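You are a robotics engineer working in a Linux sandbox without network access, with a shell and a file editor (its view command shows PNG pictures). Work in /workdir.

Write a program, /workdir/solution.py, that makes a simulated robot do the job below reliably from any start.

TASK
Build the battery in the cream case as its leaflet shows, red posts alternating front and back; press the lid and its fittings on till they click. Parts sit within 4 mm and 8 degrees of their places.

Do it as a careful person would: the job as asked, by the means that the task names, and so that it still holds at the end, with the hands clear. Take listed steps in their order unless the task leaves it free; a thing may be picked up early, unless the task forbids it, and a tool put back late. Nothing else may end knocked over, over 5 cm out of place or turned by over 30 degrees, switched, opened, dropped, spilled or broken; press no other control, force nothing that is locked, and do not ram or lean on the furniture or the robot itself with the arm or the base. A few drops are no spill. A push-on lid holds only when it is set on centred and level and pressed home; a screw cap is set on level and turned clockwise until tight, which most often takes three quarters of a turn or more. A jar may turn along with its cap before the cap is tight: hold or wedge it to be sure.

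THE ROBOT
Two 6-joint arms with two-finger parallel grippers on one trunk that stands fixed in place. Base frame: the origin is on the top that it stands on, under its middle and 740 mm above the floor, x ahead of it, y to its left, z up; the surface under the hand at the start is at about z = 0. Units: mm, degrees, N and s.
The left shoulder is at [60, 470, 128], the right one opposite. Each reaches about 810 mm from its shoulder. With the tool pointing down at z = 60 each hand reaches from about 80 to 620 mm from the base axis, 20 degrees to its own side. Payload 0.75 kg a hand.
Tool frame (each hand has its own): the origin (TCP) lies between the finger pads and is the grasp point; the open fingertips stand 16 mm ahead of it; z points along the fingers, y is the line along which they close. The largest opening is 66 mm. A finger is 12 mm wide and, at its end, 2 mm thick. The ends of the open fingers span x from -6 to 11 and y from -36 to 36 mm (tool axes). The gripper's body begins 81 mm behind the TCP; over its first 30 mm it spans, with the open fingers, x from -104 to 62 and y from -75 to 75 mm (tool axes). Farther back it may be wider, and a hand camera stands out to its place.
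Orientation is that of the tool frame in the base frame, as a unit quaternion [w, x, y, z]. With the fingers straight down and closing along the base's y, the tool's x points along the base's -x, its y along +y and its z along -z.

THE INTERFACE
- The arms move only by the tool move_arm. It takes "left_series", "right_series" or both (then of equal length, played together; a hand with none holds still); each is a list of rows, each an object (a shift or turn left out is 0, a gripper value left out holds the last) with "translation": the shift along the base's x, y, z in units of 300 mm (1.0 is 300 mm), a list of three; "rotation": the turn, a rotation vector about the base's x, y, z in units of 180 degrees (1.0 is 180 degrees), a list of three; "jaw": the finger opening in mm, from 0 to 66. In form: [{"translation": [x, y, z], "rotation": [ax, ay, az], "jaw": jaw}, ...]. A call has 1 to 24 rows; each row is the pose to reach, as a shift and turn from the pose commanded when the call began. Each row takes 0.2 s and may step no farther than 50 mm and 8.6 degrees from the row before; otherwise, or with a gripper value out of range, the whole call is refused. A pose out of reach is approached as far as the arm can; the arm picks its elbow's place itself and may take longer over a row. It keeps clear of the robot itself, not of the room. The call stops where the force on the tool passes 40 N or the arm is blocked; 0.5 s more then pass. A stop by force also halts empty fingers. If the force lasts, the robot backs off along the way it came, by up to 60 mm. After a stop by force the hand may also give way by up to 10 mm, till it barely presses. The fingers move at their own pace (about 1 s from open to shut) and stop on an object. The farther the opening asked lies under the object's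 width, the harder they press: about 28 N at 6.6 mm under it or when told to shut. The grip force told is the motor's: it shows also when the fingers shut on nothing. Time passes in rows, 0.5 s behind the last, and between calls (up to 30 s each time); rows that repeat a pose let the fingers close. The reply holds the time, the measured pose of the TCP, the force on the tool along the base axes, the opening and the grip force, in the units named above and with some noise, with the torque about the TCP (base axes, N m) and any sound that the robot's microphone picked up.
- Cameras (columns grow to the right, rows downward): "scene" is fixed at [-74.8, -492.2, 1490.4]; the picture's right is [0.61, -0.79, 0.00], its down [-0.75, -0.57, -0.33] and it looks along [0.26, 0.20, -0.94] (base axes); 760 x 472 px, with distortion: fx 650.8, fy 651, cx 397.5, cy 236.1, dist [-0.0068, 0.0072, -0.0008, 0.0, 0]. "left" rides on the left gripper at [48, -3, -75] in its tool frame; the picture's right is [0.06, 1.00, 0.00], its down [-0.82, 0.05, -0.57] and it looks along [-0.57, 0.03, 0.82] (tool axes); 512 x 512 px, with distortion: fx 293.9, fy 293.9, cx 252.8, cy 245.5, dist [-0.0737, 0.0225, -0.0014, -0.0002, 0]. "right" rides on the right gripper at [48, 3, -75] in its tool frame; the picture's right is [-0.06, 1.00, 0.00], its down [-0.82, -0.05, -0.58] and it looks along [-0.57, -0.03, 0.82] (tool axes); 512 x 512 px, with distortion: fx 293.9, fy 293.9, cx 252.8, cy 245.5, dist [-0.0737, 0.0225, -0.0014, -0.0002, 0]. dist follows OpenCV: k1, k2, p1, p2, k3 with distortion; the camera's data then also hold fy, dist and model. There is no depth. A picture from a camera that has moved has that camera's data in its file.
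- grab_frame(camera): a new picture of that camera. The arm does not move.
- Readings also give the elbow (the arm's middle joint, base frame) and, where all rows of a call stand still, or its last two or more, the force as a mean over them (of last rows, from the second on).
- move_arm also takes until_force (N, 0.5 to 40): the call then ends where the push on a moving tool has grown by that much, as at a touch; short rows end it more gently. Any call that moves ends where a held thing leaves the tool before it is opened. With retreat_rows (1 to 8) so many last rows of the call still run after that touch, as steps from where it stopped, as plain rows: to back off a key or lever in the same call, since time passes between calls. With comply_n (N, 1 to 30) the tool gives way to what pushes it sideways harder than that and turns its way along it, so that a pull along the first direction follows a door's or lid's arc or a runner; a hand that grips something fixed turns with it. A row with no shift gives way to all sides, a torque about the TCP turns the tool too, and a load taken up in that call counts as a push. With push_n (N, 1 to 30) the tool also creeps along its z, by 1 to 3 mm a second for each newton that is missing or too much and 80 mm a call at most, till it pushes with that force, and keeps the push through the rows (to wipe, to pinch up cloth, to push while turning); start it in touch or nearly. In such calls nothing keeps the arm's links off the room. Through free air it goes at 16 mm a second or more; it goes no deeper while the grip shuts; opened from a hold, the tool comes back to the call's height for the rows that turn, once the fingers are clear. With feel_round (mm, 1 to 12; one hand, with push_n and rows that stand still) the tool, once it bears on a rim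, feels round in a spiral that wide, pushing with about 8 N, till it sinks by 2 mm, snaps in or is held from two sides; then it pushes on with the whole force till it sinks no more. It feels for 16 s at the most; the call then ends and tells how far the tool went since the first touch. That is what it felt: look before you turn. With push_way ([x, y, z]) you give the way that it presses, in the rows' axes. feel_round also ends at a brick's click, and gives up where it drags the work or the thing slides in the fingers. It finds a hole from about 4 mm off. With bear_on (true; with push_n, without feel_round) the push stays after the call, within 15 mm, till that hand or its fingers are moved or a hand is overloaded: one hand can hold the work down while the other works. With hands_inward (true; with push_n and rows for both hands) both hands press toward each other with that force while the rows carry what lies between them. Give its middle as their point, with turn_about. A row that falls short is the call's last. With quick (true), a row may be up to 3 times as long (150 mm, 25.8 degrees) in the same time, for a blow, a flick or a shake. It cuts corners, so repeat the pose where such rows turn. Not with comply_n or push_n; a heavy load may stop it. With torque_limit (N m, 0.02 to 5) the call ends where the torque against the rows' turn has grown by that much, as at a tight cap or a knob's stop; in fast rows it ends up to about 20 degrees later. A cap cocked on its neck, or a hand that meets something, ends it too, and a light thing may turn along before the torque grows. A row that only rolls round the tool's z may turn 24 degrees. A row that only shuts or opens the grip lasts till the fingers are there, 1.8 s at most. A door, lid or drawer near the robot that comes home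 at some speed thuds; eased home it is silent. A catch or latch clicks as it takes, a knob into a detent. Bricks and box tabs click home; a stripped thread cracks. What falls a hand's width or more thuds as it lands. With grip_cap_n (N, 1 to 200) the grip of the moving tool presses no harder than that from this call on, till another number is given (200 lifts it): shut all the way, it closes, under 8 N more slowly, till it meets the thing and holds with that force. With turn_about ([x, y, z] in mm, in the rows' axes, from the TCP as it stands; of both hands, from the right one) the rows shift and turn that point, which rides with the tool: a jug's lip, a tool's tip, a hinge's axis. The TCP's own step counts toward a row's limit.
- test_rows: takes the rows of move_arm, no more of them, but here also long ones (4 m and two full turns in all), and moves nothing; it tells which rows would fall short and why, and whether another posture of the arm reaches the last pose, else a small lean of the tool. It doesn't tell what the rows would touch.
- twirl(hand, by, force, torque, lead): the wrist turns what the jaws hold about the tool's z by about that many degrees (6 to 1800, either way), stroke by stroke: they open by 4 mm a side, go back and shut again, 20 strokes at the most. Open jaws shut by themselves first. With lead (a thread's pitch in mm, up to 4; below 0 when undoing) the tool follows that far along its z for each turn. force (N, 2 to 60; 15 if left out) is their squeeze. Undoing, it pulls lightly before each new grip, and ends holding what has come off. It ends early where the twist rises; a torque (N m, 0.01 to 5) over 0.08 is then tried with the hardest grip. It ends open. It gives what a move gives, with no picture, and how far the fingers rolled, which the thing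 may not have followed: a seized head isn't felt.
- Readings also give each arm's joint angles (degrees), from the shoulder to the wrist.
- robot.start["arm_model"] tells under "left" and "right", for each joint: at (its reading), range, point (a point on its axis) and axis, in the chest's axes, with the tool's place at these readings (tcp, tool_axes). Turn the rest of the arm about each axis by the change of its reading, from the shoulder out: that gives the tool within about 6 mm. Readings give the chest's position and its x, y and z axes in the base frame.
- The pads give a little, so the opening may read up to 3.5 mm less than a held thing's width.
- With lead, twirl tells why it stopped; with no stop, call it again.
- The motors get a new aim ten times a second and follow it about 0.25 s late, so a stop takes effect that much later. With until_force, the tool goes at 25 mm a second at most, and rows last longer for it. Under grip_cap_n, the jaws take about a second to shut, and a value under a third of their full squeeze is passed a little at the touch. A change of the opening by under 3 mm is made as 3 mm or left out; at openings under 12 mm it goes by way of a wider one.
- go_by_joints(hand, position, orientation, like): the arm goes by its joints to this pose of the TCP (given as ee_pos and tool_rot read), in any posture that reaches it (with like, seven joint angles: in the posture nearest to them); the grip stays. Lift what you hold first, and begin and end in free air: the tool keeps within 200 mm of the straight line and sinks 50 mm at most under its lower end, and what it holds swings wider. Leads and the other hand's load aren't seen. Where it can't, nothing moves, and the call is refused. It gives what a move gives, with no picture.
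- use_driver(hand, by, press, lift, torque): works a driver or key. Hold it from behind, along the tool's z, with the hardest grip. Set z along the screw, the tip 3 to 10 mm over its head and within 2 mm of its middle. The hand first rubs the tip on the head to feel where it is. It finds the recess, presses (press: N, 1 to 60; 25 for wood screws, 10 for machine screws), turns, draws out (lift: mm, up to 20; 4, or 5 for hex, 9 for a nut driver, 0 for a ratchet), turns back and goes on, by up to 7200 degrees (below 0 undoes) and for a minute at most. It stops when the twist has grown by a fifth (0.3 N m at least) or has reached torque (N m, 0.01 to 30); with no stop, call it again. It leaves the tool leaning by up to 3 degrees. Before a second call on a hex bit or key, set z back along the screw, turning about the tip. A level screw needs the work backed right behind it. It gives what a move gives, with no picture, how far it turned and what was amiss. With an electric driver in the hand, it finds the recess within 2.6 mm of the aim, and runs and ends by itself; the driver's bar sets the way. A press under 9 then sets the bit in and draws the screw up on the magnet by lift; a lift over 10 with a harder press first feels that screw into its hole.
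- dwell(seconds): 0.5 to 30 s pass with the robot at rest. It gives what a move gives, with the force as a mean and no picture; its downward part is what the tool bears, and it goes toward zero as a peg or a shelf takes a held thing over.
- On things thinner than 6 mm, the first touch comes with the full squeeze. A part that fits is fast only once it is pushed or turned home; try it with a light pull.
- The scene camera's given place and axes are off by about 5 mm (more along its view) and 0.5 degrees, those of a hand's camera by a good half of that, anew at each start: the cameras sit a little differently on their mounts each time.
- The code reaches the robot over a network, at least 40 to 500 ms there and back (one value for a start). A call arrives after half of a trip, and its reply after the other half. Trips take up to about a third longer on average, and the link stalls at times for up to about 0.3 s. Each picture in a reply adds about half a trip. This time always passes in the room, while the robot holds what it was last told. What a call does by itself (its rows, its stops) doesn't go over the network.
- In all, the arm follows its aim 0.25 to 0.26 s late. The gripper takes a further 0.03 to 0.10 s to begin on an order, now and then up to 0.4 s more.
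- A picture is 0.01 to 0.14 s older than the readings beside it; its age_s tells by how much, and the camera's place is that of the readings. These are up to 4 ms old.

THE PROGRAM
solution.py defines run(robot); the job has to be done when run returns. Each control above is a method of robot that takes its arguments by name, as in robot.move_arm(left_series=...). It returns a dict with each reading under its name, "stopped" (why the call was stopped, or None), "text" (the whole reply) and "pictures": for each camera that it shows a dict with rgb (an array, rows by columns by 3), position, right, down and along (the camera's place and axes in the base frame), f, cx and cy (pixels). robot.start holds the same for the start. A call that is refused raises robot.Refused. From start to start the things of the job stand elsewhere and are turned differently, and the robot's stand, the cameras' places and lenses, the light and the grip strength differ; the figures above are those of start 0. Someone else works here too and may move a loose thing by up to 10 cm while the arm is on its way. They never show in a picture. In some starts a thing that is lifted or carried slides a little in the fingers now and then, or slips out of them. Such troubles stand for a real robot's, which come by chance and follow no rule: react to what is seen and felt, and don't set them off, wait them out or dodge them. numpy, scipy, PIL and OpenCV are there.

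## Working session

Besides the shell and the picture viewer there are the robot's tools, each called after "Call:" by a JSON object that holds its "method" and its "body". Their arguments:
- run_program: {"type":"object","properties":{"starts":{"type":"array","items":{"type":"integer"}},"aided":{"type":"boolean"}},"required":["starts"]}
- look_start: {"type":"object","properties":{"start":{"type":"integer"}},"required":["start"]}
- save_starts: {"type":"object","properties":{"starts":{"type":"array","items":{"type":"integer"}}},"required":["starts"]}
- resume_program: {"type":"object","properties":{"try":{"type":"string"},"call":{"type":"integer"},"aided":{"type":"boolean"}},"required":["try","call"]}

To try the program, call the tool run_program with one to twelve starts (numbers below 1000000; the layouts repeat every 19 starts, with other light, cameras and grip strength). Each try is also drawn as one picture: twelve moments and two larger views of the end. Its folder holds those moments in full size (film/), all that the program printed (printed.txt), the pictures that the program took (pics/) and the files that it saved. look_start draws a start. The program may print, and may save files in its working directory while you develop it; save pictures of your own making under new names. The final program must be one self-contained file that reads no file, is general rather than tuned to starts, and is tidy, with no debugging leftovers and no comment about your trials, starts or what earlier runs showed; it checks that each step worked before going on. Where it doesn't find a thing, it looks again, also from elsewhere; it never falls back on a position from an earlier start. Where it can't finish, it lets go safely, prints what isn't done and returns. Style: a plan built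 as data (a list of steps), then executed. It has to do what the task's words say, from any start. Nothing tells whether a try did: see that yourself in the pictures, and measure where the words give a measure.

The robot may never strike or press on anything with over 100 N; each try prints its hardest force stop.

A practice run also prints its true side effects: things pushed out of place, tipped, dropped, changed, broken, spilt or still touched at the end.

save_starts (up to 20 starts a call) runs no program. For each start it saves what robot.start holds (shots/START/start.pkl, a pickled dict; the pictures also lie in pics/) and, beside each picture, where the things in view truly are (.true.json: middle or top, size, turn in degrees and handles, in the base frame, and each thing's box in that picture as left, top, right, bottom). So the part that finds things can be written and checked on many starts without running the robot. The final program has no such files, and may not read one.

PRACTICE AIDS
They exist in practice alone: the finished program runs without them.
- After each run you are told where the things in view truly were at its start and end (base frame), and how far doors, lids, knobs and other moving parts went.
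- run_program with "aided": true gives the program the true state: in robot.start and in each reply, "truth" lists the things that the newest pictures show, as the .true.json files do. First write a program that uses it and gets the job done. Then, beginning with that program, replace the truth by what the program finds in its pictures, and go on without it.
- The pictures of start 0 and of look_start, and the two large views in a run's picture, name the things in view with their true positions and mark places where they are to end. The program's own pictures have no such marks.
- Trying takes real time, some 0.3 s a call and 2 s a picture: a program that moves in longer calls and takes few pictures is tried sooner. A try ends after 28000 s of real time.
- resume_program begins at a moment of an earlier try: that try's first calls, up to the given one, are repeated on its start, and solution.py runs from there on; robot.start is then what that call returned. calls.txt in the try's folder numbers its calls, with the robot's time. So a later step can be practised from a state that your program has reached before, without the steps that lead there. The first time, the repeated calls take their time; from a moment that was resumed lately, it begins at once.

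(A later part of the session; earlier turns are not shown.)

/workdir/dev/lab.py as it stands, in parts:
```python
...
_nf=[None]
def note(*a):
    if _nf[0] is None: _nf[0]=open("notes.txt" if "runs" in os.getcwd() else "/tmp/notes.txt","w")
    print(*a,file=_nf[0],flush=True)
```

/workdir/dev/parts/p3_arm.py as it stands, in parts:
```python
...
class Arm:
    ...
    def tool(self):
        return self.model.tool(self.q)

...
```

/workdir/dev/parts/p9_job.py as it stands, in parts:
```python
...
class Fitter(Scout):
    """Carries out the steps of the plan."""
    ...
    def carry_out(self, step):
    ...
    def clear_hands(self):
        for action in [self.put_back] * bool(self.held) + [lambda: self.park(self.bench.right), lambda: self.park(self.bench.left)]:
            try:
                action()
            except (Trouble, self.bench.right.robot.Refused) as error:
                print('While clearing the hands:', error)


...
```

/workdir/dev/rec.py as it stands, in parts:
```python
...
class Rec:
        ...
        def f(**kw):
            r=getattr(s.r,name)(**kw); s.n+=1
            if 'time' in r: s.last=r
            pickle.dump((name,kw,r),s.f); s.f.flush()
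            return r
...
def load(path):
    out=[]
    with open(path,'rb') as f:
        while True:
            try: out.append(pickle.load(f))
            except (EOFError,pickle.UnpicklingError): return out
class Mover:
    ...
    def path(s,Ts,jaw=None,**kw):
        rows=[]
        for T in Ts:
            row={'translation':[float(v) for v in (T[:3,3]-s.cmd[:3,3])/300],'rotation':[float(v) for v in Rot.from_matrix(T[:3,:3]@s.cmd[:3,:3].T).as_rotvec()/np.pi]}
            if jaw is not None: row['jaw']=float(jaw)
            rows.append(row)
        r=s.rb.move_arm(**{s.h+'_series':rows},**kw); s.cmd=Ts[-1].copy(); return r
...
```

```bash
cd /workdir/dev; cat parts/p8*.py parts/p9*.py; cat rec.py
```

```text
# ---------------------------------------------------------------- looking round

SIGHT = np.array([-np.sin(.19), 0, np.cos(.19)])  # in the tool's frame, the middle of the view past the fingers
LOOK_HEIGHT = 185


class Scout(Hands):
    """Finds the case, calibrates the arms on it and finds the loose parts."""

    def __init__(self, bench):
        super().__init__(bench)
        self.mats, self.rounds = {}, 0

    def viewpoint(self, arm, point, distance, R):
        """The tool's pose, with the axes R, from which its camera has a point in the clear; None where it is unsafe."""
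        T = pose(R, point - R @ (distance * SIGHT + arm.model.eye[:3, 3]))
        if strain(arm, T) < 1.2 and apply(T, OPEN_HAND[:, :3])[:, 2].min() > LOOK_HEIGHT - 16:
            if room(OPEN_HAND, T, self.bench.fixtures).min() > 19:
                return T
        return None

    def look_from(self, arm, T):
        self.travel(arm, T, 66)
        return arm.look()

    def survey_poses(self, arm, near=None):
        """Poses that show an arm's half of the bench, or what is near a point, in rows that fan out from its
        shoulder. The rows lie otherwise in each round."""
        poses, azimuths = [], range(-18, 110, 20) if arm.hand == 'right' else range(-30, -100, -22)
        for i, azimuth in enumerate(np.array(azimuths) + (7 * self.rounds + 10) % 20 - 10):
            for radius, lean in ((215, -24), (290, -6), (375, 2), (450, 14), (520, 28))[::(-1) ** i]:
                x, y, _ = SHOULDER[arm.hand] + rz(np.radians(azimuth)) @ (radius, 0, 0)
                T = pose(pointing(azimuth, lean), (x, y, 225))
                if strain(arm, T) < 2 and room(OPEN_HAND, T, self.bench.fixtures).min() > 19:
                    if near is None or np.linalg.norm((apply(T, (0, 0, 200)) - near)[:2]) < 210:
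                        poses.append(T)
        return poses

    def seek_case(self):
        """Looks over the middle of the bench, then everywhere, till a picture shows the open case."""
        arm, case = self.bench.right, self.bench.case
        for T in [pose(pointing(55, -4), (235, -215, 290))] + sorted(self.survey_poses(arm), key=lambda T: abs(T[1, 3] + 200) + abs(T[0, 3] - 230)):
            fit = find_case(self.look_from(arm, T))
            if fit.score > .68:
                return self.bench.put(case, place(*apply(fit.T, (0, 0, 92))[:2], 0, yaw_of(fit.T)))
        raise Trouble('the case is not to be seen')

    def telling_poses(self, arm, distances, count):
        """The poses from which the case tells most about an arm's errors, in a short round."""
        options, T = [], self.bench.case.T
        for yaw, lean, roll, distance in itertools.product(range(-165, 180, 30), (-18, 0, 20, 40, 55), (-22, 0, 22), distances):
            tool = self.viewpoint(arm, apply(T, (0, 0, 92)), distance, pointing(yaw, lean) @ rx(np.radians(roll)))
            if tool is not None:
                J = np.c_[arm.model.sensitivity(arm.model.joints(tool), T), -np.eye(6)[:, [0, 1, 5]]]
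                options.append((tool, J, spread(.3 * (distance / 200) ** 2, .15 * distance / 200)))
        covariance, chosen = np.diag(np.r_[np.zeros(42), 25, 25, .01]), []
        covariance[:42, :42] = arm.model.covariance
        while options and len(chosen) < count:
            tool, J, noise = options.pop(int(np.argmax([np.linalg.slogdet(J @ covariance @ J.T + noise)[1] - np.linalg.slogdet(noise)[1]
                                                        for _, J, noise in options])))
            covariance = covariance - covariance @ J.T @ np.linalg.solve(J @ covariance @ J.T + noise, J @ covariance)
            chosen.append(tool)
        tour, q = [], arm.q
        while chosen:
            tour.append(chosen.pop(int(np.argmin([abs(arm.model.joints(tool) - q).max() for tool in chosen]))))
            q = arm.model.joints(tour[-1])
        return tour

    def calibrate(self, arm, doubt, distances, count):
        """Fits an arm's errors to many views of the case, and gives those views; none where they disagree."""
        case, guess, sightings, views, misfits = self.bench.case, self.bench.case.T, [], [], np.zeros(0)
        arm.model.forget()
        prior = arm.model.errors, arm.model.covariance
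        for T in self.telling_poses(arm, distances, count):
            view = self.look_from(arm, T)
            views.append(view)
            fit = sight_case(view, case.T)
            if fit.score > .6:
                fit = refine([view], case.shape, fit.T, carried(spread(20, 10), place(z=92)), widths=(1, 1))
                seen = inv(view.T) @ fit.T
                sightings.append((view.q, seen, .3 * fit.covariance + carried(spread(.2, .05), inv(seen))))
                case.T, misfits = arm.model.solve(prior, sightings, guess, doubt)
                note('  sighting', round(fit.score, 2), misfits.round(0))
                if len(misfits) > 4 and misfits[-3:].min() > 150:
                    break
        if (misfits < 150).sum() < .65 * count:
            arm.model.forget()
            return []
        return views

    def case_stayed(self):
        """Whether the case is where it was; if not, it is found anew."""
        before = self.bench.case.T
        self.seek_case()
        return min(np.linalg.norm(apply(inv(before) @ self.bench.case.T @ place(yaw=turn), (80, 0, 0)) - (80, 0, 0)) for turn in (0, 180)) < 3

    def read_label(self, views):
        """Turns the case's frame so that its label is at the front, if need be after a look at both long sides."""
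        arm, case = self.bench.right, self.bench.case
        for side in (-1, 1):
            if abs(label_side(views, case.T)) < .3:
                face, outward = apply(case.T, (0, 41 * side, 55)), side * case.T[:3, 1]
                tools = [self.viewpoint(arm, face, distance, pointing(yaw, lean))
                         for yaw in range(-180, 180, 20) for lean in (-30, -15, 0, 15, 30) for distance in (250, 320)]
                tools = sorted((T for T in tools if T is not None), key=lambda T: outward @ T[:3, :3] @ SIGHT)
                views = views + [self.look_from(arm, T) for T in tools[:4:3]]
        note('label', label_side(views, case.T))
        if label_side(views, case.T) < 0:
            case.T = case.T @ place(yaw=180)

    def prepare(self):
        bench, left, right = self.bench, self.bench.left, self.bench.right
        for arm in (left, right):
            arm.anchor(HOME[arm.hand])
        views = {}
        for _ in range(4):
            if not views.get(right):
                self.seek_case()
                views[right] = self.calibrate(right, spread((30, 30, .01), (.01, .01, 15)), (190, 250), 12)
            if views[right]:
                views[left] = self.calibrate(left, spread(.05, .02), (250, 320, 400, 480), 10)
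                views[left] += [self.look_from(left, T) for T in self.survey_poses(left) if views[left]]
                if not self.case_stayed():
                    views[right] = views[left] = []
                if views[left]:
                    break
        else:
            raise Trouble('the arms could not be calibrated on the case')
        views = views[right] + views[left] + [self.look_from(right, T) for T in self.survey_poses(right)]
        for view in views:
            model = (left if view.hand == 'left' else right).model
            view.T = model.tool(view.q) @ model.eye
        self.mats = {hand: mat_colour([view for view in views if view.hand == hand]) for hand in SHOULDER}
        self.read_label(views)
        self.take_stock(views, True)

    def look_round(self, near=None):
        """Takes stock anew near a point, or of the whole bench."""
        self.rounds += 1
        arms = [self.bench.left] * bool(near is None or near[1] > 0) + [self.bench.right]
        views = [self.look_from(arm, T) for arm in arms for T in self.survey_poses(arm, near)]
        self.take_stock(views, near is None)

    def find_lost(self):
        """Looks for what is lost: where it last was, then all over the bench."""
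        for part in self.bench.loose():
            if part.lost and part.T is not None:
                self.look_round(part.T[:3, 3])
        for _ in range(2):
            if any(part.lost for part in self.bench.loose()):
                self.look_round()

    def take_stock(self, views, whole):
        """Checks the loose parts that these pictures show, and looks in them for those that are lost."""
        bench, chart = self.bench, Chart(views, self.mats)
        if whole:
            bench.measure(chart)
        for part in bench.known():
            showing = chart.best_views(KINDS[part.kind], part.T, within=520)
            if part.on is None and len(showing) > 2:
                fit = bench.fit(part, part.T, showing, 2)
                if fit.score > .4:
                    bench.put(part, fit.T)
                elif fit.count > 60:
                    note('stock: lost', part.kind, fit.score, fit.count)
                    bench.lose(part)
        for fallen in (False, True):
            for name, kind in KINDS.items():
                missing = [part for part in bench.loose(name) if part.lost]
                if missing:
                    self.find(chart, missing, kind.falls if fallen else [np.eye(4)])
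        if whole:
            bench.measure(chart)

    def find(self, chart, missing, rests):
        """Gives lost parts of one kind the places where the chart and the pictures' edges agree on such a part."""
        bench, kind = self.bench, KINDS[missing[0].kind]
        free = ~chart.covered(bench.obstacles(), 2) & (chart.floor[..., 1] < bench.tape + 150 * (kind is KINDS['pack']))
        options = heapq.merge(*(chart.candidates(kind, rest, free) for rest in rests), key=lambda option: -option[0])
        for merit, T in itertools.islice(options, 2 * len(missing) + 14):
            part, views, last = missing[0], chart.best_views(kind, T), missing[0].T
            if part.kind == 'case' and T[:3, 0] @ last[:3, 0] < 0:
                T = T @ place(yaw=180)
            if views and not bench.is_taken(part.kind, T):
                bench.put(part, T)
                fit = bench.fit(part, T, views, 6, .58)
                bench.lose(part)
                part.T = last
                note('   find', part.kind, round(merit, 2), round(fit.score, 2), fit.count, tw(fit.T))
                if fit.score * min(fit.count / 150, 1) + .35 * merit > .68 and not bench.is_taken(part.kind, fit.T):
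                    bench.put(missing.pop(0), fit.T)
                    free &= ~chart.covered([part.solid], 2)
                    if not missing:
                        return


# ---------------------------------------------------------------- the job

class Step:
    """One part to fit: its seat on the case or lid, how far it slides in and its play there. One that clicks
    rests a little above its seat before, and has spots on its top where it may be pressed."""

    def __init__(self, name, kind, on, seat, depth, play, rests=0., press_at=()):
        self.name, self.kind, self.on, self.seat = name, kind, on, seat
        self.depth, self.play, self.rests, self.press_at = depth, play, rests, press_at


PLAN = (
    [Step('pack in cell %d' % (i + 1), 'pack', 'case', place(CELL_X[i], 0, 5, 180 * (i % 2)), 87, 1.1) for i in (0, 2, 4, 1, 3, 5)]
    + [Step('link from cell %d to %d' % (i + 1, i + 2), 'link', 'case', place(CELL_X[i] + 14, POST_Y * (-1) ** i, 93), 16, 1.6)
       for i in (0, 2, 4, 1, 3)]
    + [Step('pillar on cell %d' % (i + 1), 'pillar', 'case', place(CELL_X[i], -POST_Y, 93), 16, 1.6) for i in (0, 5)]
    + [Step('lid', 'lid', 'case', place(0, 0, 88), 22, 1.1, 3.4, [(x, 5, 39) for x in (0, -56, 56)]),
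       Step('charge eye', 'eye', 'lid', place(14, -26, 29), 8, 1., 5.7, [(0, 0, 20)])]
    + [Step('vent strip at the %s end' % end, 'strip', 'lid', place(x, 9, 31), 8, 1., 1.5, [(x, 0, 20) for x in (0, -26, 26)])
       for end, x in (('+', -42), ('-', 42))]
    + [Step(kind, kind, 'lid', place(x, -POST_Y, 27), 20, 1.2, 3, [(0, 0, 23)]) for kind, x in (('red cap', -70), ('black cap', 70))]
)


class Fitter(Scout):
    """Carries out the steps of the plan."""

    def see_base(self, base, view):
        """Finds the case or the lid anew in a picture that shows only a part of it. True where it was found."""
        others = self.bench.neighbours(base.T, [view], base)
        fit = refine([view], base.shape, base.T, spread((1.2, 1.2, .5), (.15, .15, .4)), others)
        if fit.count > 25 and fit.score < .62:
            wider = locate([view], base.shape, base.T, spread((5, 5, .5), (.15, .15, 2.5)), others, good=.65)
            fit = wider if wider.score > fit.score + .05 else fit
        note('  base %.2f %d' % (fit.score, fit.count), tw(inv(base.T) @ fit.T))
        if fit.count > 25 and fit.score > .45:
            self.bench.put(self.bench.case, fit.T @ inv(base.T) @ self.bench.case.T)
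            return fit.count > 60
        return False

    def fetch(self, step):
        """Takes a part for this step into the right hand, if need be after moving it or its neighbour to a better spot."""
        for _ in range(4):
            parts = sorted((part for part in self.bench.loose(step.kind) if not part.lost),
                           key=lambda part: len(part.tried) + np.linalg.norm(part.middle - SHOULDER['right']) / 500)
            if not parts:
                raise Trouble('no %s is to be found' % step.kind)
            for part in parts:
                plan = self.plan_for_seat(part, step)
                if plan:
                    note('  direct', tw(part.T), round(plan.cost, 1), round(tilt_of(plan.hold)))
                    return self.pick(part, plan)
            relay = next(filter(None, (planner(part, step) for planner in (self.plan_relay, self.plan_clearing) for part in parts)), None)
            if relay is None:
                break
            part, plan, landing = relay
            note('  relay', part.kind, tw(part.T), plan.arm.hand, plan.grip.width, round(tilt_of(plan.hold)), tw(landing))
            self.pick(part, plan)
            self.set_down(landing)
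        raise Trouble('no %s can be gripped where it lies' % step.kind)

    def bring(self, arm, step):
        """Carries the held part over its seat; where it hides all of what it goes on, looks at that from beside it."""
        base, part = self.bench.base(step), self.held
        seatings = self.seatings(arm, part, self.in_hand, arm.width, step)
        if not seatings:
            raise Trouble('the %s cannot be seated as it is held' % part.kind)
        seat = seatings[0][1]

        def above(aside=0):
            T = shifted(base.T @ place(y=aside) @ seat @ inv(self.in_hand), z=step.depth + 25)
            return self.raised(arm, T, self.travel_height(part.kind, self.in_hand))
        beside = [aside for aside in (115, -115) if np.isfinite(self.stance(arm, above(aside), arm.width, self.bench.obstacles(part)))]
        for aside in beside + [0] if step.kind == 'lid' else [0] + beside:
            self.travel(arm, above(aside))
            view = arm.look(2)
            self.see_held(arm, view)
            if self.see_base(base, view):
                if aside:
                    self.travel(arm, above())
                return seat
        self.bench.lose(self.bench.case)
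        raise Trouble('the case is not where it was')

    def height(self, arm, step, seat):
        """How far the held part is above its seat."""
        return (inv(self.bench.base(step).T @ seat) @ arm.tool @ self.in_hand)[2, 3]

    def enter(self, arm, step, seat):
        """Lines the held part up just above its seat and lets it in; where it lands on a rim, tries again."""
        base, gap = self.bench.base(step), 4.5
        arm.line(shifted(base.T @ seat @ inv(self.in_hand), z=step.depth + 8), 15)
        for attempt in range(14):
            view = arm.look(2)
            f1 = self.see_held(arm, view)
            self.see_base(base, view)
            mouth, foot = base.T @ shifted(seat, z=step.depth), self.in_hand[:3, 3]
            note('  see %.2f' % f1.score, tw(inv(mouth) @ self.held.T))
            within = step.play * (.5 if attempt % 10 < 5 else .7)
            if arm.correct(mouth @ inv(self.in_hand), foot, gap, within, .45 if step.kind in ('pack', 'lid') else 1.):
                shoulder = np.eye(6)[1] / arm.radius(foot)
                for push in (6.5 + self.height(arm, step, seat) - step.depth, 4):
                    arm.nudge(shoulder * push, free=False)
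                    note('  sunk %.1f' % (step.depth - self.height(arm, step, seat)), arm.reply['right_wrist_force'])
                    if step.depth - self.height(arm, step, seat) > min(3.5, step.depth / 6):
                        return
                for _ in range(4):
                    low = step.depth + gap - self.height(arm, step, seat)
                    if low > 1:
                        arm.nudge(-shoulder * (low + 1), free=False)
        raise Trouble('the %s does not go in' % step.kind)

    def lower(self, arm, step, seat):
        """Lets the part down into its seat. True where it got there, or as near as it does before it clicks."""
        base = self.bench.base(step)
        for _ in range(2):
            arm.line(shifted(base.T @ seat @ inv(self.in_hand), z=-2), 12, free=False)
            f1 = self.see_held(arm, arm.look(2), 1.5, 1.5)
            note('  lowered %.2f' % f1.score, tw(inv(base.T @ seat) @ self.held.T), arm.reply['right_wrist_force'], arm.reply['stopped'])
            if self.height(arm, step, seat) < step.rests + 2.2:
                return True
        return False

    def press_with_fingertips(self, arm, part, step):
        """Presses a fitting home from above with the shut fingers."""
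        obstacles, tips = self.bench.obstacles(part), np.array([2.7, 0, 16])
        for spot in step.press_at:
            point = apply(part.T, spot)
            tools = [pose(R, point - R @ tips) for R in (pointing(yaw_of(part.T) + yaw, lean) for yaw in range(0, 360, 90) for lean in (0, 12, -12))]
            T = min(tools, key=lambda T: self.stance(arm, T, 0, obstacles) + (tilt_of(T) - 180) ** 2 / 400 + .1 * abs(arm.model.joints(T)[5] - arm.q[5]))
            self.travel(arm, self.raised(arm, T, self.travel_height()), 0)
            arm.line(shifted(T, z=step.rests + 6), 15)
            arm.settle(shifted(T, z=step.rests + 6), tips)
            arm.line(shifted(T, z=step.rests - 1), 6, free=False)
            arm.press(tips)
            self.rise(arm)
            if arm.clicked:
                return

    def inspect(self, arm, part):
        """Looks, from here and then from elsewhere, where the case has got to and where the part sits on it."""
        bench, kind, views = self.bench, KINDS[part.kind], []
        tools = [self.viewpoint(arm, apply(part.T, 2 * kind.middle), 215, pointing(yaw, lean)) for yaw in range(-180, 180, 30) for lean in (-15, 0, 15)]
        tools = sorted((T for T in tools if T is not None), key=lambda T: abs(arm.model.joints(T) - arm.q).max())
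        for T in tools[:1] + tools[5::6][:2]:
            views.append(self.look_from(arm, T))
            found = self.see_base(bench.lid if bench.lid.on else bench.case, views[-1])
            doubt, others = spread((1.2, 1.2, 2), (.7, .7, .01 if kind.round else 1.5)), bench.neighbours(part.T, views, part)
            fit = max((refine(views, part.shape, shifted(part.T, z=high), doubt, others) for high in (0, 6, 12)), key=lambda fit: fit.score)
            note('  inspect %.2f %d' % (fit.score, fit.count), tw(inv(part.T) @ fit.T))
            astray = np.linalg.norm(apply(fit.T, 2 * kind.middle) - apply(part.T, 2 * kind.middle)) > 3.5
            if found and fit.score > .42 and (not astray or len(views) > 1):
                return fit.T if astray else part.T
        return None

    def fit(self, step):
        bench, arm, base = self.bench, self.bench.right, self.bench.base(step)
        self.fetch(step)
        part, seat, arm.clicked = self.held, self.bring(arm, step), False
        for _ in range(3):
            self.enter(arm, step, seat)
            if self.lower(arm, step, seat):
                break
        else:
            raise Trouble('the %s jams' % step.kind)
        if step.press_at and not arm.clicked:
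            arm.press(self.in_hand[:3, 3])
        self.release(arm, arm.width + 9)
        part.on, part.seat = base, seat
        bench.put(base, base.T)
        seen = self.inspect(arm, part)
        if step.press_at and not arm.clicked:
            self.press_with_fingertips(arm, part, step)
            seen = self.inspect(arm, part)
        if not (arm.clicked if step.press_at else seen is part.T):
            part.on, part.T = None, part.T if seen is None else seen
            raise Trouble('the %s does not sit home' % step.kind)

    def recover(self):
        """Frees the hands and finds what has gone astray."""
        if self.held:
            self.put_back()
        for arm in (self.bench.right, self.bench.left):
            self.rise(arm)
        self.find_lost()

    def carry_out(self, step):
        for attempt in range(6):
            try:
                if attempt:
                    self.recover()
                return self.fit(step)
            except (Trouble, self.bench.right.robot.Refused) as error:
                trouble = error
                note('TROUBLE', step.name, error, self.bench.right.reply['time'])
        raise Trouble(trouble)

    def clear_hands(self):
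        for action in [self.put_back] * bool(self.held) + [lambda: self.park(self.bench.right), lambda: self.park(self.bench.left)]:
            try:
                action()
            except (Trouble, self.bench.right.robot.Refused) as error:
                print('While clearing the hands:', error)


def run(robot):
    fitter, steps = Fitter(Bench(robot, [step.kind for step in PLAN])), list(PLAN)
    try:
        fitter.prepare()
        fitter.find_lost()
        while steps:
            fitter.carry_out(steps[0])
            steps.pop(0)
    except (Trouble, robot.Refused) as error:
        print('Stopped: %s. Not done: %s.' % (error, ', '.join(step.name for step in steps)))
    fitter.clear_hands()
    if not steps:
        print('The battery is built.')
import pickle,time,numpy as np
from kin import *
class Rec:
    def __init__(s,robot,verbose=True):
        s.r=robot; s.start=robot.start; s.Refused=robot.Refused; s.f=open('log.pkl','wb'); s.n=0; s.last=robot.start; s.v=verbose
        pickle.dump(('start',{},robot.start),s.f); s.f.flush()
    def __getstate__(s): return {}
    def __setstate__(s,d): pass
    def __getattr__(s,name):
        if name.startswith('__'): raise AttributeError(name)
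        def f(**kw):
            r=getattr(s.r,name)(**kw); s.n+=1
            if 'time' in r: s.last=r
            pickle.dump((name,kw,r),s.f); s.f.flush()
            return r
        return f
def load(path):
    out=[]
    with open(path,'rb') as f:
        while True:
            try: out.append(pickle.load(f))
            except (EOFError,pickle.UnpicklingError): return out
class Mover:
    def __init__(s,rb,h): s.rb=rb; s.h=h; s.cmd=Tof(rb.start,h)
    def joints(s,T):
        r=s.rb.go_by_joints(hand=s.h,position=[float(v) for v in T[:3,3]],orientation=quat(T[:3,:3])); s.cmd=T.copy(); return r
    def path(s,Ts,jaw=None,**kw):
        rows=[]
        for T in Ts:
            row={'translation':[float(v) for v in (T[:3,3]-s.cmd[:3,3])/300],'rotation':[float(v) for v in Rot.from_matrix(T[:3,:3]@s.cmd[:3,:3].T).as_rotvec()/np.pi]}
            if jaw is not None: row['jaw']=float(jaw)
            rows.append(row)
        r=s.rb.move_arm(**{s.h+'_series':rows},**kw); s.cmd=Ts[-1].copy(); return r
    def line(s,T,step=45,hold=0,**kw):
        A=s.cmd; rv=Rot.from_matrix(T[:3,:3]@A[:3,:3].T).as_rotvec(); d=T[:3,3]-A[:3,3]
        n=max(1,int(np.ceil(max(np.linalg.norm(d)/step,np.degrees(np.linalg.norm(rv))/8.4))))
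        Ts=[pose(Rot.from_rotvec(rv*i/n).as_matrix()@A[:3,:3],A[:3,3]+d*i/n) for i in range(1,n+1)]+[T]*hold
        for i in range(0,len(Ts),24):
            r=s.path(Ts[i:i+24],**kw)
            if r['stopped']: break
        return r
```

```bash
cd /workdir; df -h . | tail -1; du -sh runs; ls runs | tail -15; ls runs/017_start0; ls runs/017_start0/pics | head -5; du -sh runs/017_start0/*; cat solution.py; cat dev/gt.py; cat dev/zoom.py; cat dev/f5.py; head -c 1500 shots/0/pics/000_scene.true.json
```

```text
/dev/vda        252G  4.0G   78G   5% /
2.5G	runs
013_start14
014_start14
015_start14
016_start11
016_start15
017_start0
017_start1
017_start11
017_start12
017_start16
017_start2
017_start3
017_start4
017_start5
017_start9
calls.txt
film
film.png
log.pkl
notes.txt
pics
printed.txt
solution.py
stock.pkl
survey.pkl
things.pkl
000_left.json
000_left.png
000_right.json
000_right.png
000_scene.json
4.0K	runs/017_start0/calls.txt
3.6M	runs/017_start0/film
1.5M	runs/017_start0/film.png
49M	runs/017_start0/log.pkl
4.0K	runs/017_start0/notes.txt
24M	runs/017_start0/pics
0	runs/017_start0/printed.txt
4.0K	runs/017_start0/solution.py
2.7M	runs/017_start0/stock.pkl
59M	runs/017_start0/survey.pkl
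4.0K	runs/017_start0/things.pkl
import sys; sys.path.insert(0,'/workdir/dev')
from lab import *
def run(robot):
    rb=Rec(robot); B=Bench(rb); S=Scout(B)
    for a in (B.left,B.right): a.anchor(HOME[a.hand])
    B.case=Part('case',S.seek_case()); B.parts.append(B.case); note('case',tw(B.case.T)); t=time.process_time()
    V=S.calibrate(B.right,B.case,spread((30,30,.01),(.01,.01,15)),(0,0,92),(190,250),12); note('right',tw(B.case.T),B.right.reply['time'],time.process_time()-t)
    VR=[S.look_from(B.right,T) for T in S.survey_poses(B.right)]; note(len(VR),B.right.reply['time'])
    VL=S.calibrate(B.left,B.case,spread(.05,.02),(0,0,92),(250,320,400,480),10); note('left',tw(B.case.T),B.left.reply['time'],np.sqrt(np.diag(B.left.model.covariance))[36:39])
    VL+=[S.look_from(B.left,T) for T in S.survey_poses(B.left)]; note(len(VL),B.left.reply['time'],label_side(V+VR+VL,B.case.T))
    for v in V+VR+VL: v.rgb=v.rgb.astype(np.uint8)
    S.park(B.left); rb.grab_frame(camera='scene'); pickle.dump((B,V,VR,VL),open('survey.pkl','wb')); note('calls',rb.n)
from lab import *
NAMES={'empty battery case':'case','plate pack':'pack','cell link':'link','terminal pillar':'pillar','blue battery lid':'lid','yellow vent strip':'strip','green charge eye':'eye','red post cap':'red cap','black post cap':'black cap'}
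def things(run):
    f=run+'/things.pkl'
    if os.path.exists(f): return pickle.load(open(f,'rb'))
    out=[]
    for i,(n,k,r) in enumerate(load(run+'/log.pkl')):
        for t in r.get('truth',[]):
            if not any(o['name']==t['name'] and np.linalg.norm(np.subtract(o['centre'],t['centre']))<3 for o in out): out.append(dict(t,call=i))
    pickle.dump(out,open(f,'wb')); return out
def survey(run):
    B,V,VR,VL=pickle.load(open(run+'/survey.pkl','rb'))
    for v in V+VR+VL: v.labels=None; v.hand="left" if any(v is w for w in VL) else "right"
    th=things(run); c=[t for t in th if 'case' in t['name']][-1]; C=place(*c['centre'][:2],0,c['yaw'])
    T=B.case.T if B.case.T[:3,0]@C[:3,0]>0 else B.case.T@place(yaw=180); B.case.T=T; G=T@inv(C)
    return B,V,VR,VL,[(NAMES.get(t['name'],t['name']),apply(G,t['centre']),t['yaw']+yaw_of(G),t) for t in th]
RUNS=sorted([r for r in _g.glob('/workdir/runs/01[78]_start*')+['/workdir/runs/016_start15'] if not r.endswith('017_start2')],key=lambda r:int(r.split('start')[1])) if (_g:=__import__('glob')) else 0
if __name__=='__main__':
    import collections
    for r in RUNS+['/workdir/runs/017_start2']:
        th=things(r); c=collections.Counter(NAMES.get(t['name'],'other') for t in th); print(r[-7:],dict(c),[(t['call'],t['centre']) for t in th if 'case' in t['name']][1:])
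    print({t['name'] for t in th}); print(th[0])
import sys,cv2,numpy as np
def zoom(img,box,k,step=10):
    x0,y0,x1,y1=box
    c=cv2.resize(img[y0:y1,x0:x1],None,fx=k,fy=k,interpolation=cv2.INTER_CUBIC)
    for x in range((x0//step+1)*step,x1,step):
        X=int((x-x0+.5)*k); cv2.line(c,(X,0),(X,6),(255,0,255),1)
        if x%(2*step)==0: cv2.putText(c,str(x),(X-12,18),0,.4,(255,0,255),1)
    for y in range((y0//step+1)*step,y1,step):
        Y=int((y-y0+.5)*k); cv2.line(c,(0,Y),(6,Y),(255,0,255),1)
        if y%(2*step)==0: cv2.putText(c,str(y),(8,Y+4),0,.4,(255,0,255),1)
    return c
def hcat(ims):
    h=max(i.shape[0] for i in ims)
    return np.hstack([np.pad(i,((0,h-i.shape[0]),(0,4),(0,0))) for i in ims])
def vcat(ims):
    w=max(i.shape[1] for i in ims)
    return np.vstack([np.pad(i,((0,4),(0,w-i.shape[1]),(0,0))) for i in ims])
def save(im,f='/tmp/a.png'): cv2.imwrite(f,im[...,::-1])
from lab import *
L=load(sys.argv[1]+'/log.pkl'); a,b=int(sys.argv[2]),int(sys.argv[3]); h=sys.argv[4] if len(sys.argv)>4 else 'right'
for i,(n,k,r) in enumerate(L):
    if a<=i<b and 'time' in r and h+'_ee_pos' in r:
        rows=k.get(h+'_series',[])
        print(i,n,len(rows),(np.array(rows[-1]['translation'])*300) if rows else '',r[h+'_ee_pos'],np.delete(r[h+'_joint angles'],2),r[h+'_wrist_force'],r[h+'_width'],r['stopped'],[l for l in r['text'].split('\n') if not l.startswith(('left','right_','time','chest','right joints'))])
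{"time_s": 0.0, "things": [{"name": "empty battery case", "centre": [275.0, -175.0, 46.0], "size": [171.0, 82.0, 92.0], "yaw": 134.0, "tilt": 0, "foot_top_z": [0.0, 92.0], "box": [349, 226, 428, 278]}, {"name": "plate pack", "centre": [135.0, 11.0, 52.0], "size": [23.0, 74.0, 104.0], "yaw": 5.0, "tilt": 0, "foot_top_z": [0.0, 104.0], "box": [271, 237, 307, 269]}, {"name": "plate pack", "centre": [123.0, -147.0, 52.0], "size": [23.0, 74.0, 104.0], "yaw": -129.0, "tilt": 0, "foot_top_z": [0.0, 104.0], "box": [320, 284, 356, 308]}, {"name": "plate pack", "centre": [478.0, 116.0, 52.0], "size": [23.0, 74.0, 104.0], "yaw": -80.0, "tilt": 0, "foot_top_z": [0.0, 104.0], "box": [334, 104, 358, 146]}, {"name": "plate pack", "centre": [389.0, 160.0, 52.0], "size": [23.0, 74.0, 104.0], "yaw": 165.0, "tilt": 0, "foot_top_z": [0.0, 104.0], "box": [297, 121, 324, 161]}, {"name": "plate pack", "centre": [188.0, 138.0, 52.0], "size": [23.0, 74.0, 104.0], "yaw": 1.0, "tilt": 0, "foot_top_z": [0.0, 104.0], "box": [246, 189, 281, 223]}, {"name": "plate pack", "centre": [480.0, -10.0, 52.0], "size": [23.0, 74.0, 104.0], "yaw": -16.0, "tilt": 0, "foot_top_z": [0.0, 104.0], "box": [373, 132, 398, 171]}, {"name": "cell link", "centre": [95.0, -219.0, 5.0], "size": [46.0, 17.0, 10.0], "yaw": 26.0, "tilt": 0, "foot_top_z": [0.0, 10.0], "box": [350, 317, 362, 339]}, {"name": "cell link", "centre": [418.0, -360.0, 5.0], "size": [46.0, 17.0, 10.0], "yaw": -117.0, "tilt": 0, "foot_top_z": [0.0, 10.0], "b
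```

```bash
cd /workdir; ls runs/017_start0/pics | tail -8; tail -5 runs/017_start0/calls.txt; cat runs/017_start0/pics/$(ls runs/017_start0/pics | grep json | tail -1); python3 - <<'E'
import sys; sys.path.insert(0,'dev')
from lab import *
L=load('runs/017_start0/log.pkl'); print(len(L)); 
for i in (len(L)-1,len(L)-2,len(L)-3): n,k,r=L[i]; print(i,n,{a:(type(b).__name__) for a,b in r.items()}); 
print({a:(b.dtype if a=='rgb' else b) for a,b in L[-1][2]['pictures']['scene'].items()})
E
```

```text
144_left.json
144_left.png
146_left.json
146_left.png
148_left.json
148_left.png
151_scene.json
151_scene.png
121 180.8 s grab_frame
122 184.5 s move_arm
123 185.0 s grab_frame
124 188.6 s move_arm
125 189.0 s grab_frame
{"position": [-74.8, -492.2, 1490.4], "right": [0.6079, -0.794, 0.0], "down": [-0.75, -0.5742, -0.3283], "along": [0.2607, 0.1996, -0.9446], "f": 650.8, "cx": 397.5, "cy": 236.1, "fy": 651.0, "dist": [-0.0068, 0.0072, -0.0008, 0.0, 0], "model": "radial", "age_s": 0.085}126
125 grab_frame {'stopped': 'NoneType', 'text': 'str', 'taken': 'str', 'truth': 'list', 'pictures': 'dict'}
124 move_arm {'stopped': 'NoneType', 'text': 'str', 'time': 'float', 'left_ee_pos': 'list', 'left_tool_rot': 'list', 'left_wrist_force': 'list', 'left_moment': 'list', 'left_width': 'float', 'left_gripper_force': 'float', 'left_joint angles': 'list', 'left_elbow': 'list', 'right_ee_pos': 'list', 'right_tool_rot': 'list', 'right_wrist_force': 'list', 'right_moment': 'list', 'right_width': 'float', 'right_gripper_force': 'float', 'right_joint angles': 'list', 'right_elbow': 'list', "left joints allow a turn about the tool's z of": 'list', 'chest position': 'list', 'chest axes': 'list', 'truth': 'list', 'pictures': 'dict'}
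123 grab_frame {'stopped': 'NoneType', 'text': 'str', 'taken': 'str', 'truth': 'list', 'pictures': 'dict'}
{'position': array([ -74.8, -492.2, 1490.4]), 'right': array([ 0.61, -0.79,  0.  ]), 'down': array([-0.75, -0.57, -0.33]), 'along': array([ 0.26,  0.2 , -0.94]), 'f': 650.8, 'cx': 397.5, 'cy': 236.1, 'fy': 651.0, 'dist': array([-0.01,  0.01, -0.  ,  0.  ,  0.  ]), 'model': 'radial', 'age_s': 0.085, 'rgb': dtype('uint8')}
```

```bash
cd /workdir/dev; python3 - <<'E'
s=open('rec.py').read()
s=s.replace("""        pickle.dump(('start',{},robot.start),s.f); s.f.flush()
""","""        s.b=open('rgb.bin','wb'); s.dump('start',{},robot.start); Rec.now=s
    def dump(s,name,kw,r):
        r=dict(r); P={}
        for c,p in r.get('pictures',{}).items():
            P[c]=dict(p,rgb=(s.b.tell(),p['rgb'].shape)); s.b.write(np.ascontiguousarray(p['rgb'],np.uint8).tobytes()); s.b.flush()
        r['pictures']=P; pickle.dump((name,kw,r),s.f); s.f.flush()
""")
s=s.replace("            pickle.dump((name,kw,r),s.f); s.f.flush()\n            return r","            s.dump(name,kw,r)\n            return r")
s=s.replace("except (EOFError,pickle.UnpicklingError): return out","""except (EOFError,pickle.UnpicklingError): break
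    import os
    b=os.path.dirname(path)+'/rgb.bin'
    if os.path.exists(b):
        M=np.memmap(b,np.uint8,'r')
        for n,k,r in out:
            for p in r.get('pictures',{}).values():
                o,sh=p['rgb']; p['rgb']=np.asarray(M[o:o+int(np.prod(sh))]).reshape(sh)
    return out""")
s=s.replace("class Rec:\n","class Rec:\n    now=None\n")
open('rec.py','w').write(s)
s=open('lab.py').read()
s=s.replace("    print(*a,file=_nf[0],flush=True)","    print(*(['%4d %4.0f'%(Rec.now.n,Rec.now.last['time'])] if Rec.now else []),*a,file=_nf[0],flush=True)")
open('lab.py','w').write(s)
E
cat > /workdir/dev/wrap.py <<'E'
"""dev wrapper: records, checkpoints"""
import lab,pickle,time,traceback,os,numpy as np
from lab import Rec,note,tw
def instrument():
    S={}
    look=lab.Arm.look; vf=open('views.pkl','wb')
    def look2(self,margin=4):
        v=look(self,margin); F=S.get('F')
        parts=[(p.kind,p.T,p.lost,p.on is not None,p is F.held) for p in F.bench.parts] if F else []
        if F and F.held: parts=[(k,F.plan.arm.tool@F.in_hand if h else T,l,o,h) for k,T,l,o,h in parts]
        pickle.dump((Rec.now.n,self.hand,v.T,self.model.eye,self.width,margin,parts),vf); vf.flush(); return v
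    lab.Arm.look=look2
    init=lab.Fitter.__init__
    def init2(self,b): init(self,b); S['F']=self
    lab.Fitter.__init__=init2
    co=lab.Fitter.carry_out
    def co2(self,step,*a,**k):
        i=lab.PLAN.index(step); S['F']=self
        pickle.dump((Rec.now.n,self),open('ck%02d.pkl'%i,'wb'))
        note('STEP',i,step.name,'cpu %.0f'%time.process_time()); return co(self,step,*a,**k)
    lab.Fitter.carry_out=co2
    return S
def run(robot):
    rb=Rec(robot); S=instrument()
    try: lab.run(rb)
    except Exception: note(traceback.format_exc()); print(traceback.format_exc()[-600:])
    note('END cpu %.0f'%time.process_time())
    if 'F' in S: pickle.dump((rb.n,S['F']),open('ckend.pkl','wb'))
    rb.grab_frame(camera='scene')
def resume(robot,run,i,last=99):
    rb=Rec(robot); S=instrument(); n,F=pickle.load(open('/workdir/runs/%s/ck%02d.pkl'%(run,i),'rb')); rb.n=n; S['F']=F
    F.bench.left.robot=F.bench.right.robot=rb
    try:
        for step in lab.PLAN[i:last+1]: F.carry_out(step)
    except Exception: note(traceback.format_exc()); print(traceback.format_exc()[-600:])
    F.clear_hands(); note('END'); rb.grab_frame(camera='scene')
E
cat > /workdir/solution.py <<'E'
import sys; sys.path.insert(0,'/workdir/dev')
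import wrap
def run(robot): wrap.run(robot)
E
cd /workdir/dev; grep -n "rec\b\|import" rec.py | head
```

```text
1:import pickle,time,numpy as np
2:from kin import *
29:    import os
```

Call:
{"method": "run_program", "body": {"starts": [0,1,3,14], "aided": true}}

```text
start 0: the program ran to its end; ended at 10110 s after 14068 calls; force stops 0; side effects: none; picture: runs/018_start0/film.png
truly, at the start (base frame, mm): empty battery case middle [275.0, -175.0, 46.0], turned 134.0 degrees; plate pack middle [135.0, 11.0, 52.0], turned 5.0 degrees; plate pack middle [123.0, -147.0, 52.0], turned -129.0 degrees; plate pack middle [478.0, 116.0, 52.0], turned -80.0 degrees; plate pack middle [389.0, 160.0, 52.0], turned 165.0 degrees; plate pack middle [188.0, 138.0, 52.0], turned 1.0 degrees; plate pack middle [480.0, -10.0, 52.0], turned -16.0 degrees; cell link middle [95.0, -219.0, 5.0], turned 26.0 degrees; cell link middle [418.0, -360.0, 5.0], turned -117.0 degrees; cell link middle [312.0, -440.0, 5.0], turned 144.0 degrees; cell link middle [221.0, -627.0, 5.0], turned -164.0 degrees; cell link middle [321.0, -568.0, 5.0], turned -22.0 degrees; terminal pillar middle [529.0, -457.0, 20.0], turned 108.0 degrees; terminal pillar middle [239.0, -439.0, 20.0], turned 45.0 degrees; blue battery lid middle [436.0, -189.0, 20.0], turned -85.0 degrees; yellow vent strip middle [241.0, -344.0, 10.0], turned 80.0 degrees
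truly, at the end (base frame, mm): empty battery case middle [275.0, -175.0, 46.0], turned 134.0 degrees; plate pack middle [135.0, 11.0, 52.0], turned 5.0 degrees; plate pack middle [324.0, -224.0, 57.0], turned 134.0 degrees; plate pack middle [478.0, 116.0, 52.0], turned -80.0 degrees; plate pack middle [389.0, 160.0, 52.0], turned 165.0 degrees; plate pack middle [188.0, 138.0, 52.0], turned 1.0 degrees; plate pack middle [480.0, -10.0, 52.0], turned -16.0 degrees; cell link middle [95.0, -219.0, 5.0], turned 26.0 degrees; cell link middle [418.0, -360.0, 5.0], turned -117.0 degrees; cell link middle [312.0, -440.0, 5.0], turned 144.0 degrees; cell link middle [221.0, -627.0, 5.0], turned -164.0 degrees; cell link middle [321.0, -568.0, 5.0], turned -22.0 degrees; terminal pillar middle [529.0, -457.0, 20.0], turned 108.0 degrees; terminal pillar middle [239.0, -439.0, 20.0], turned 45.0 degrees; blue battery lid middle [436.0, -189.0, 20.0], turned -85.0 degrees; yellow vent strip middle [241.0, -344.0, 10.0], turned 80.0 degrees
Stopped: no pack can be gripped where it lies. Not done: pack in cell 1, pack in cell 3, pack in cell 5, pack in cell 2, pack in cell 4, pack in cell 6, link from cell 1 to 2, link from cell 3 to 4, link from cell 5 to 6, link from cell 2 to 3, link from cell 4 to 5, pillar on cell 1, pillar on cell 6, lid, charge eye, vent strip at the + end, vent strip at the - end, red cap, black cap.

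start 1: the program ran to its end; ended at 1228 s after 1863 calls; force stops 7, the hardest at 40 N; side effects: nb pack1 is still touched; picture: runs/018_start1/film.png
truly, at the start (base frame, mm): empty battery case middle [303.0, -93.0, 46.0], turned -88.0 degrees; plate pack middle [269.0, 170.0, 60.0], turned -87.0 degrees; plate pack middle [477.0, 60.0, 52.0], turned 176.0 degrees; plate pack middle [131.0, -44.0, 52.0], turned -66.0 degrees; plate pack middle [194.0, 285.0, 52.0], turned 21.0 degrees; plate pack middle [98.0, 188.0, 52.0], turned -84.0 degrees; plate pack middle [66.0, 80.0, 52.0], turned -119.0 degrees; cell link middle [406.0, -257.0, 5.0], turned 60.0 degrees; cell link middle [539.0, -408.0, 5.0], turned 94.0 degrees; cell link middle [235.0, -404.0, 5.0], turned 83.0 degrees; cell link middle [338.0, -435.0, 5.0], turned 134.0 degrees; cell link middle [333.0, -356.0, 5.0], turned -28.0 degrees; terminal pillar middle [54.0, -198.0, 20.0], turned -62.0 degrees; terminal pillar middle [281.0, -514.0, 20.0], turned -72.0 degrees; blue battery lid middle [435.0, -103.0, 20.0], turned -82.0 degrees; yellow vent strip middle [20.0, -282.0, 10.0], turned -38.0 degrees
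truly, at the end (base frame, mm): empty battery case middle [303.0, -92.0, 46.0], turned -88.0 degrees; plate pack middle [269.0, 170.0, 60.0], turned -87.0 degrees; plate pack middle [394.0, -38.0, 140.0], turned 164.0 degrees; plate pack middle [299.0, -22.0, 57.0], turned -88.0 degrees; plate pack middle [194.0, 285.0, 52.0], turned 21.0 degrees; plate pack middle [106.0, -88.0, 52.0], turned -60.0 degrees; plate pack middle [202.0, -57.0, 52.0], turned -121.0 degrees; cell link middle [539.0, -408.0, 5.0], turned 94.0 degrees; cell link middle [235.0, -404.0, 5.0], turned 83.0 degrees; cell link middle [338.0, -435.0, 5.0], turned 134.0 degrees; cell link middle [333.0, -356.0, 5.0], turned -28.0 degrees; terminal pillar middle [54.0, -198.0, 20.0], turned -62.0 degrees; terminal pillar middle [281.0, -514.0, 20.0], turned -72.0 degrees; blue battery lid middle [435.0, -103.0, 20.0], turned -82.0 degrees; yellow vent strip middle [20.0, -282.0, 10.0], turned -38.0 degrees; yellow vent strip middle [214.0, -227.0, 10.0], turned 150.0 degrees
Stopped: the right hand is stuck. Not done: pack in cell 3, pack in cell 5, pack in cell 2, pack in cell 4, pack in cell 6, link from cell 1 to 2, link from cell 3 to 4, link from cell 5 to 6, link from cell 2 to 3, link from cell 4 to 5, pillar on cell 1, pillar on cell 6, lid, charge eye, vent strip at the + end, vent strip at the - end, red cap, black cap.
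While clearing the hands: the right hand is stuck
While clearing the hands: the right hand is stuck

start 3: the program ran to its end; ended at 2128 s after 3788 calls; force stops 0; side effects: none; picture: runs/018_start3/film.png
truly, at the start (base frame, mm): empty battery case middle [274.0, -94.0, 46.0], turned -93.0 degrees; plate pack middle [432.0, 68.0, 52.0], turned 17.0 degrees; plate pack middle [430.0, 234.0, 52.0], turned -12.0 degrees; plate pack middle [184.0, -23.0, 52.0], turned 164.0 degrees; plate pack middle [547.0, 139.0, 52.0], turned 82.0 degrees; plate pack middle [326.0, 130.0, 60.0], turned -89.0 degrees; plate pack middle [360.0, -49.0, 52.0], turned 179.0 degrees; cell link middle [64.0, -68.0, 5.0], turned -59.0 degrees; cell link middle [316.0, -238.0, 5.0], turned 172.0 degrees; cell link middle [130.0, -254.0, 5.0], turned -152.0 degrees; cell link middle [75.0, -341.0, 5.0], turned -97.0 degrees; cell link middle [352.0, -297.0, 5.0], turned -95.0 degrees; terminal pillar middle [357.0, -501.0, 20.0], turned 63.0 degrees; terminal pillar middle [250.0, -357.0, 20.0], turned 167.0 degrees; blue battery lid middle [433.0, -110.0, 20.0], turned -90.0 degrees; yellow vent strip middle [464.0, -412.0, 10.0], turned -28.0 degrees
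truly, at the end (base frame, mm): empty battery case middle [254.0, -114.0, 46.0], turned -102.0 degrees; plate pack middle [246.0, -156.0, 57.0], turned -102.0 degrees; plate pack middle [240.0, -183.0, 57.0], turned 78.0 degrees; plate pack middle [269.0, -45.0, 57.0], turned -102.0 degrees; plate pack middle [252.0, -128.0, 57.0], turned 79.0 degrees; plate pack middle [263.0, -72.0, 57.0], turned 78.0 degrees; plate pack middle [258.0, -100.0, 57.0], turned -102.0 degrees; cell link middle [64.0, -68.0, 5.0], turned -59.0 degrees; cell link middle [316.0, -238.0, 5.0], turned 172.0 degrees; cell link middle [130.0, -254.0, 5.0], turned -152.0 degrees; cell link middle [75.0, -341.0, 5.0], turned -97.0 degrees; cell link middle [352.0, -297.0, 5.0], turned -95.0 degrees; terminal pillar middle [357.0, -501.0, 20.0], turned 63.0 degrees; terminal pillar middle [250.0, -357.0, 20.0], turned 167.0 degrees; blue battery lid middle [-40.0, -215.0, 20.0], turned 150.0 degrees; yellow vent strip middle [464.0, -412.0, 10.0], turned -28.0 degrees
Stopped: no pack can be gripped where it lies. Not done: pack in cell 6, link from cell 1 to 2, link from cell 3 to 4, link from cell 5 to 6, link from cell 2 to 3, link from cell 4 to 5, pillar on cell 1, pillar on cell 6, lid, charge eye, vent strip at the + end, vent strip at the - end, red cap, black cap.

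start 14: the program ran to its end; ended at 179 s after 101 calls; force stops 0; side effects: none; picture: runs/018_start14/film.png
truly, at the start (base frame, mm): empty battery case middle [257.0, -99.0, 46.0], turned -93.0 degrees; plate pack middle [282.0, 201.0, 60.0], turned -88.0 degrees; plate pack middle [172.0, 82.0, 52.0], turned 95.0 degrees; plate pack middle [101.0, -72.0, 52.0], turned 121.0 degrees; plate pack middle [159.0, 272.0, 52.0], turned 175.0 degrees; plate pack middle [124.0, 172.0, 52.0], turned 166.0 degrees; plate pack middle [434.0, 11.0, 52.0], turned -86.0 degrees; cell link middle [363.0, -438.0, 5.0], turned -72.0 degrees; cell link middle [439.0, -251.0, 5.0], turned -56.0 degrees; cell link middle [248.0, -454.0, 5.0], turned -48.0 degrees; cell link middle [455.0, -393.0, 5.0], turned -134.0 degrees; cell link middle [370.0, -286.0, 5.0], turned -88.0 degrees; terminal pillar middle [352.0, -104.0, 20.0], turned -125.0 degrees; terminal pillar middle [221.0, -393.0, 20.0], turned -169.0 degrees; blue battery lid middle [433.0, -110.0, 20.0], turned -90.0 degrees; yellow vent strip middle [106.0, -174.0, 10.0], turned 163.0 degrees
truly, at the end (base frame, mm): empty battery case middle [257.0, -99.0, 46.0], turned -93.0 degrees; plate pack middle [282.0, 201.0, 60.0], turned -88.0 degrees; plate pack middle [172.0, 82.0, 52.0], turned 95.0 degrees; plate pack middle [101.0, -72.0, 52.0], turned 121.0 degrees; plate pack middle [159.0, 272.0, 52.0], turned 175.0 degrees; plate pack middle [124.0, 172.0, 52.0], turned 166.0 degrees; plate pack middle [434.0, 11.0, 52.0], turned -86.0 degrees; cell link middle [363.0, -438.0, 5.0], turned -72.0 degrees; cell link middle [439.0, -251.0, 5.0], turned -56.0 degrees; cell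 link middle [248.0, -454.0, 5.0], turned -48.0 degrees; cell link middle [455.0, -393.0, 5.0], turned -134.0 degrees; cell link middle [370.0, -286.0, 5.0], turned -88.0 degrees; terminal pillar middle [352.0, -104.0, 20.0], turned -125.0 degrees; terminal pillar middle [221.0, -393.0, 20.0], turned -169.0 degrees; blue battery lid middle [433.0, -110.0, 20.0], turned -90.0 degrees; yellow vent strip middle [106.0, -174.0, 10.0], turned 163.0 degrees
Stopped: the arms could not be calibrated on the case. Not done: pack in cell 1, pack in cell 3, pack in cell 5, pack in cell 2, pack in cell 4, pack in cell 6, link from cell 1 to 2, link from cell 3 to 4, link from cell 5 to 6, link from cell 2 to 3, link from cell 4 to 5, pillar on cell 1, pillar on cell 6, lid, charge eye, vent strip at the + end, vent strip at the - end, red cap, black cap.
```

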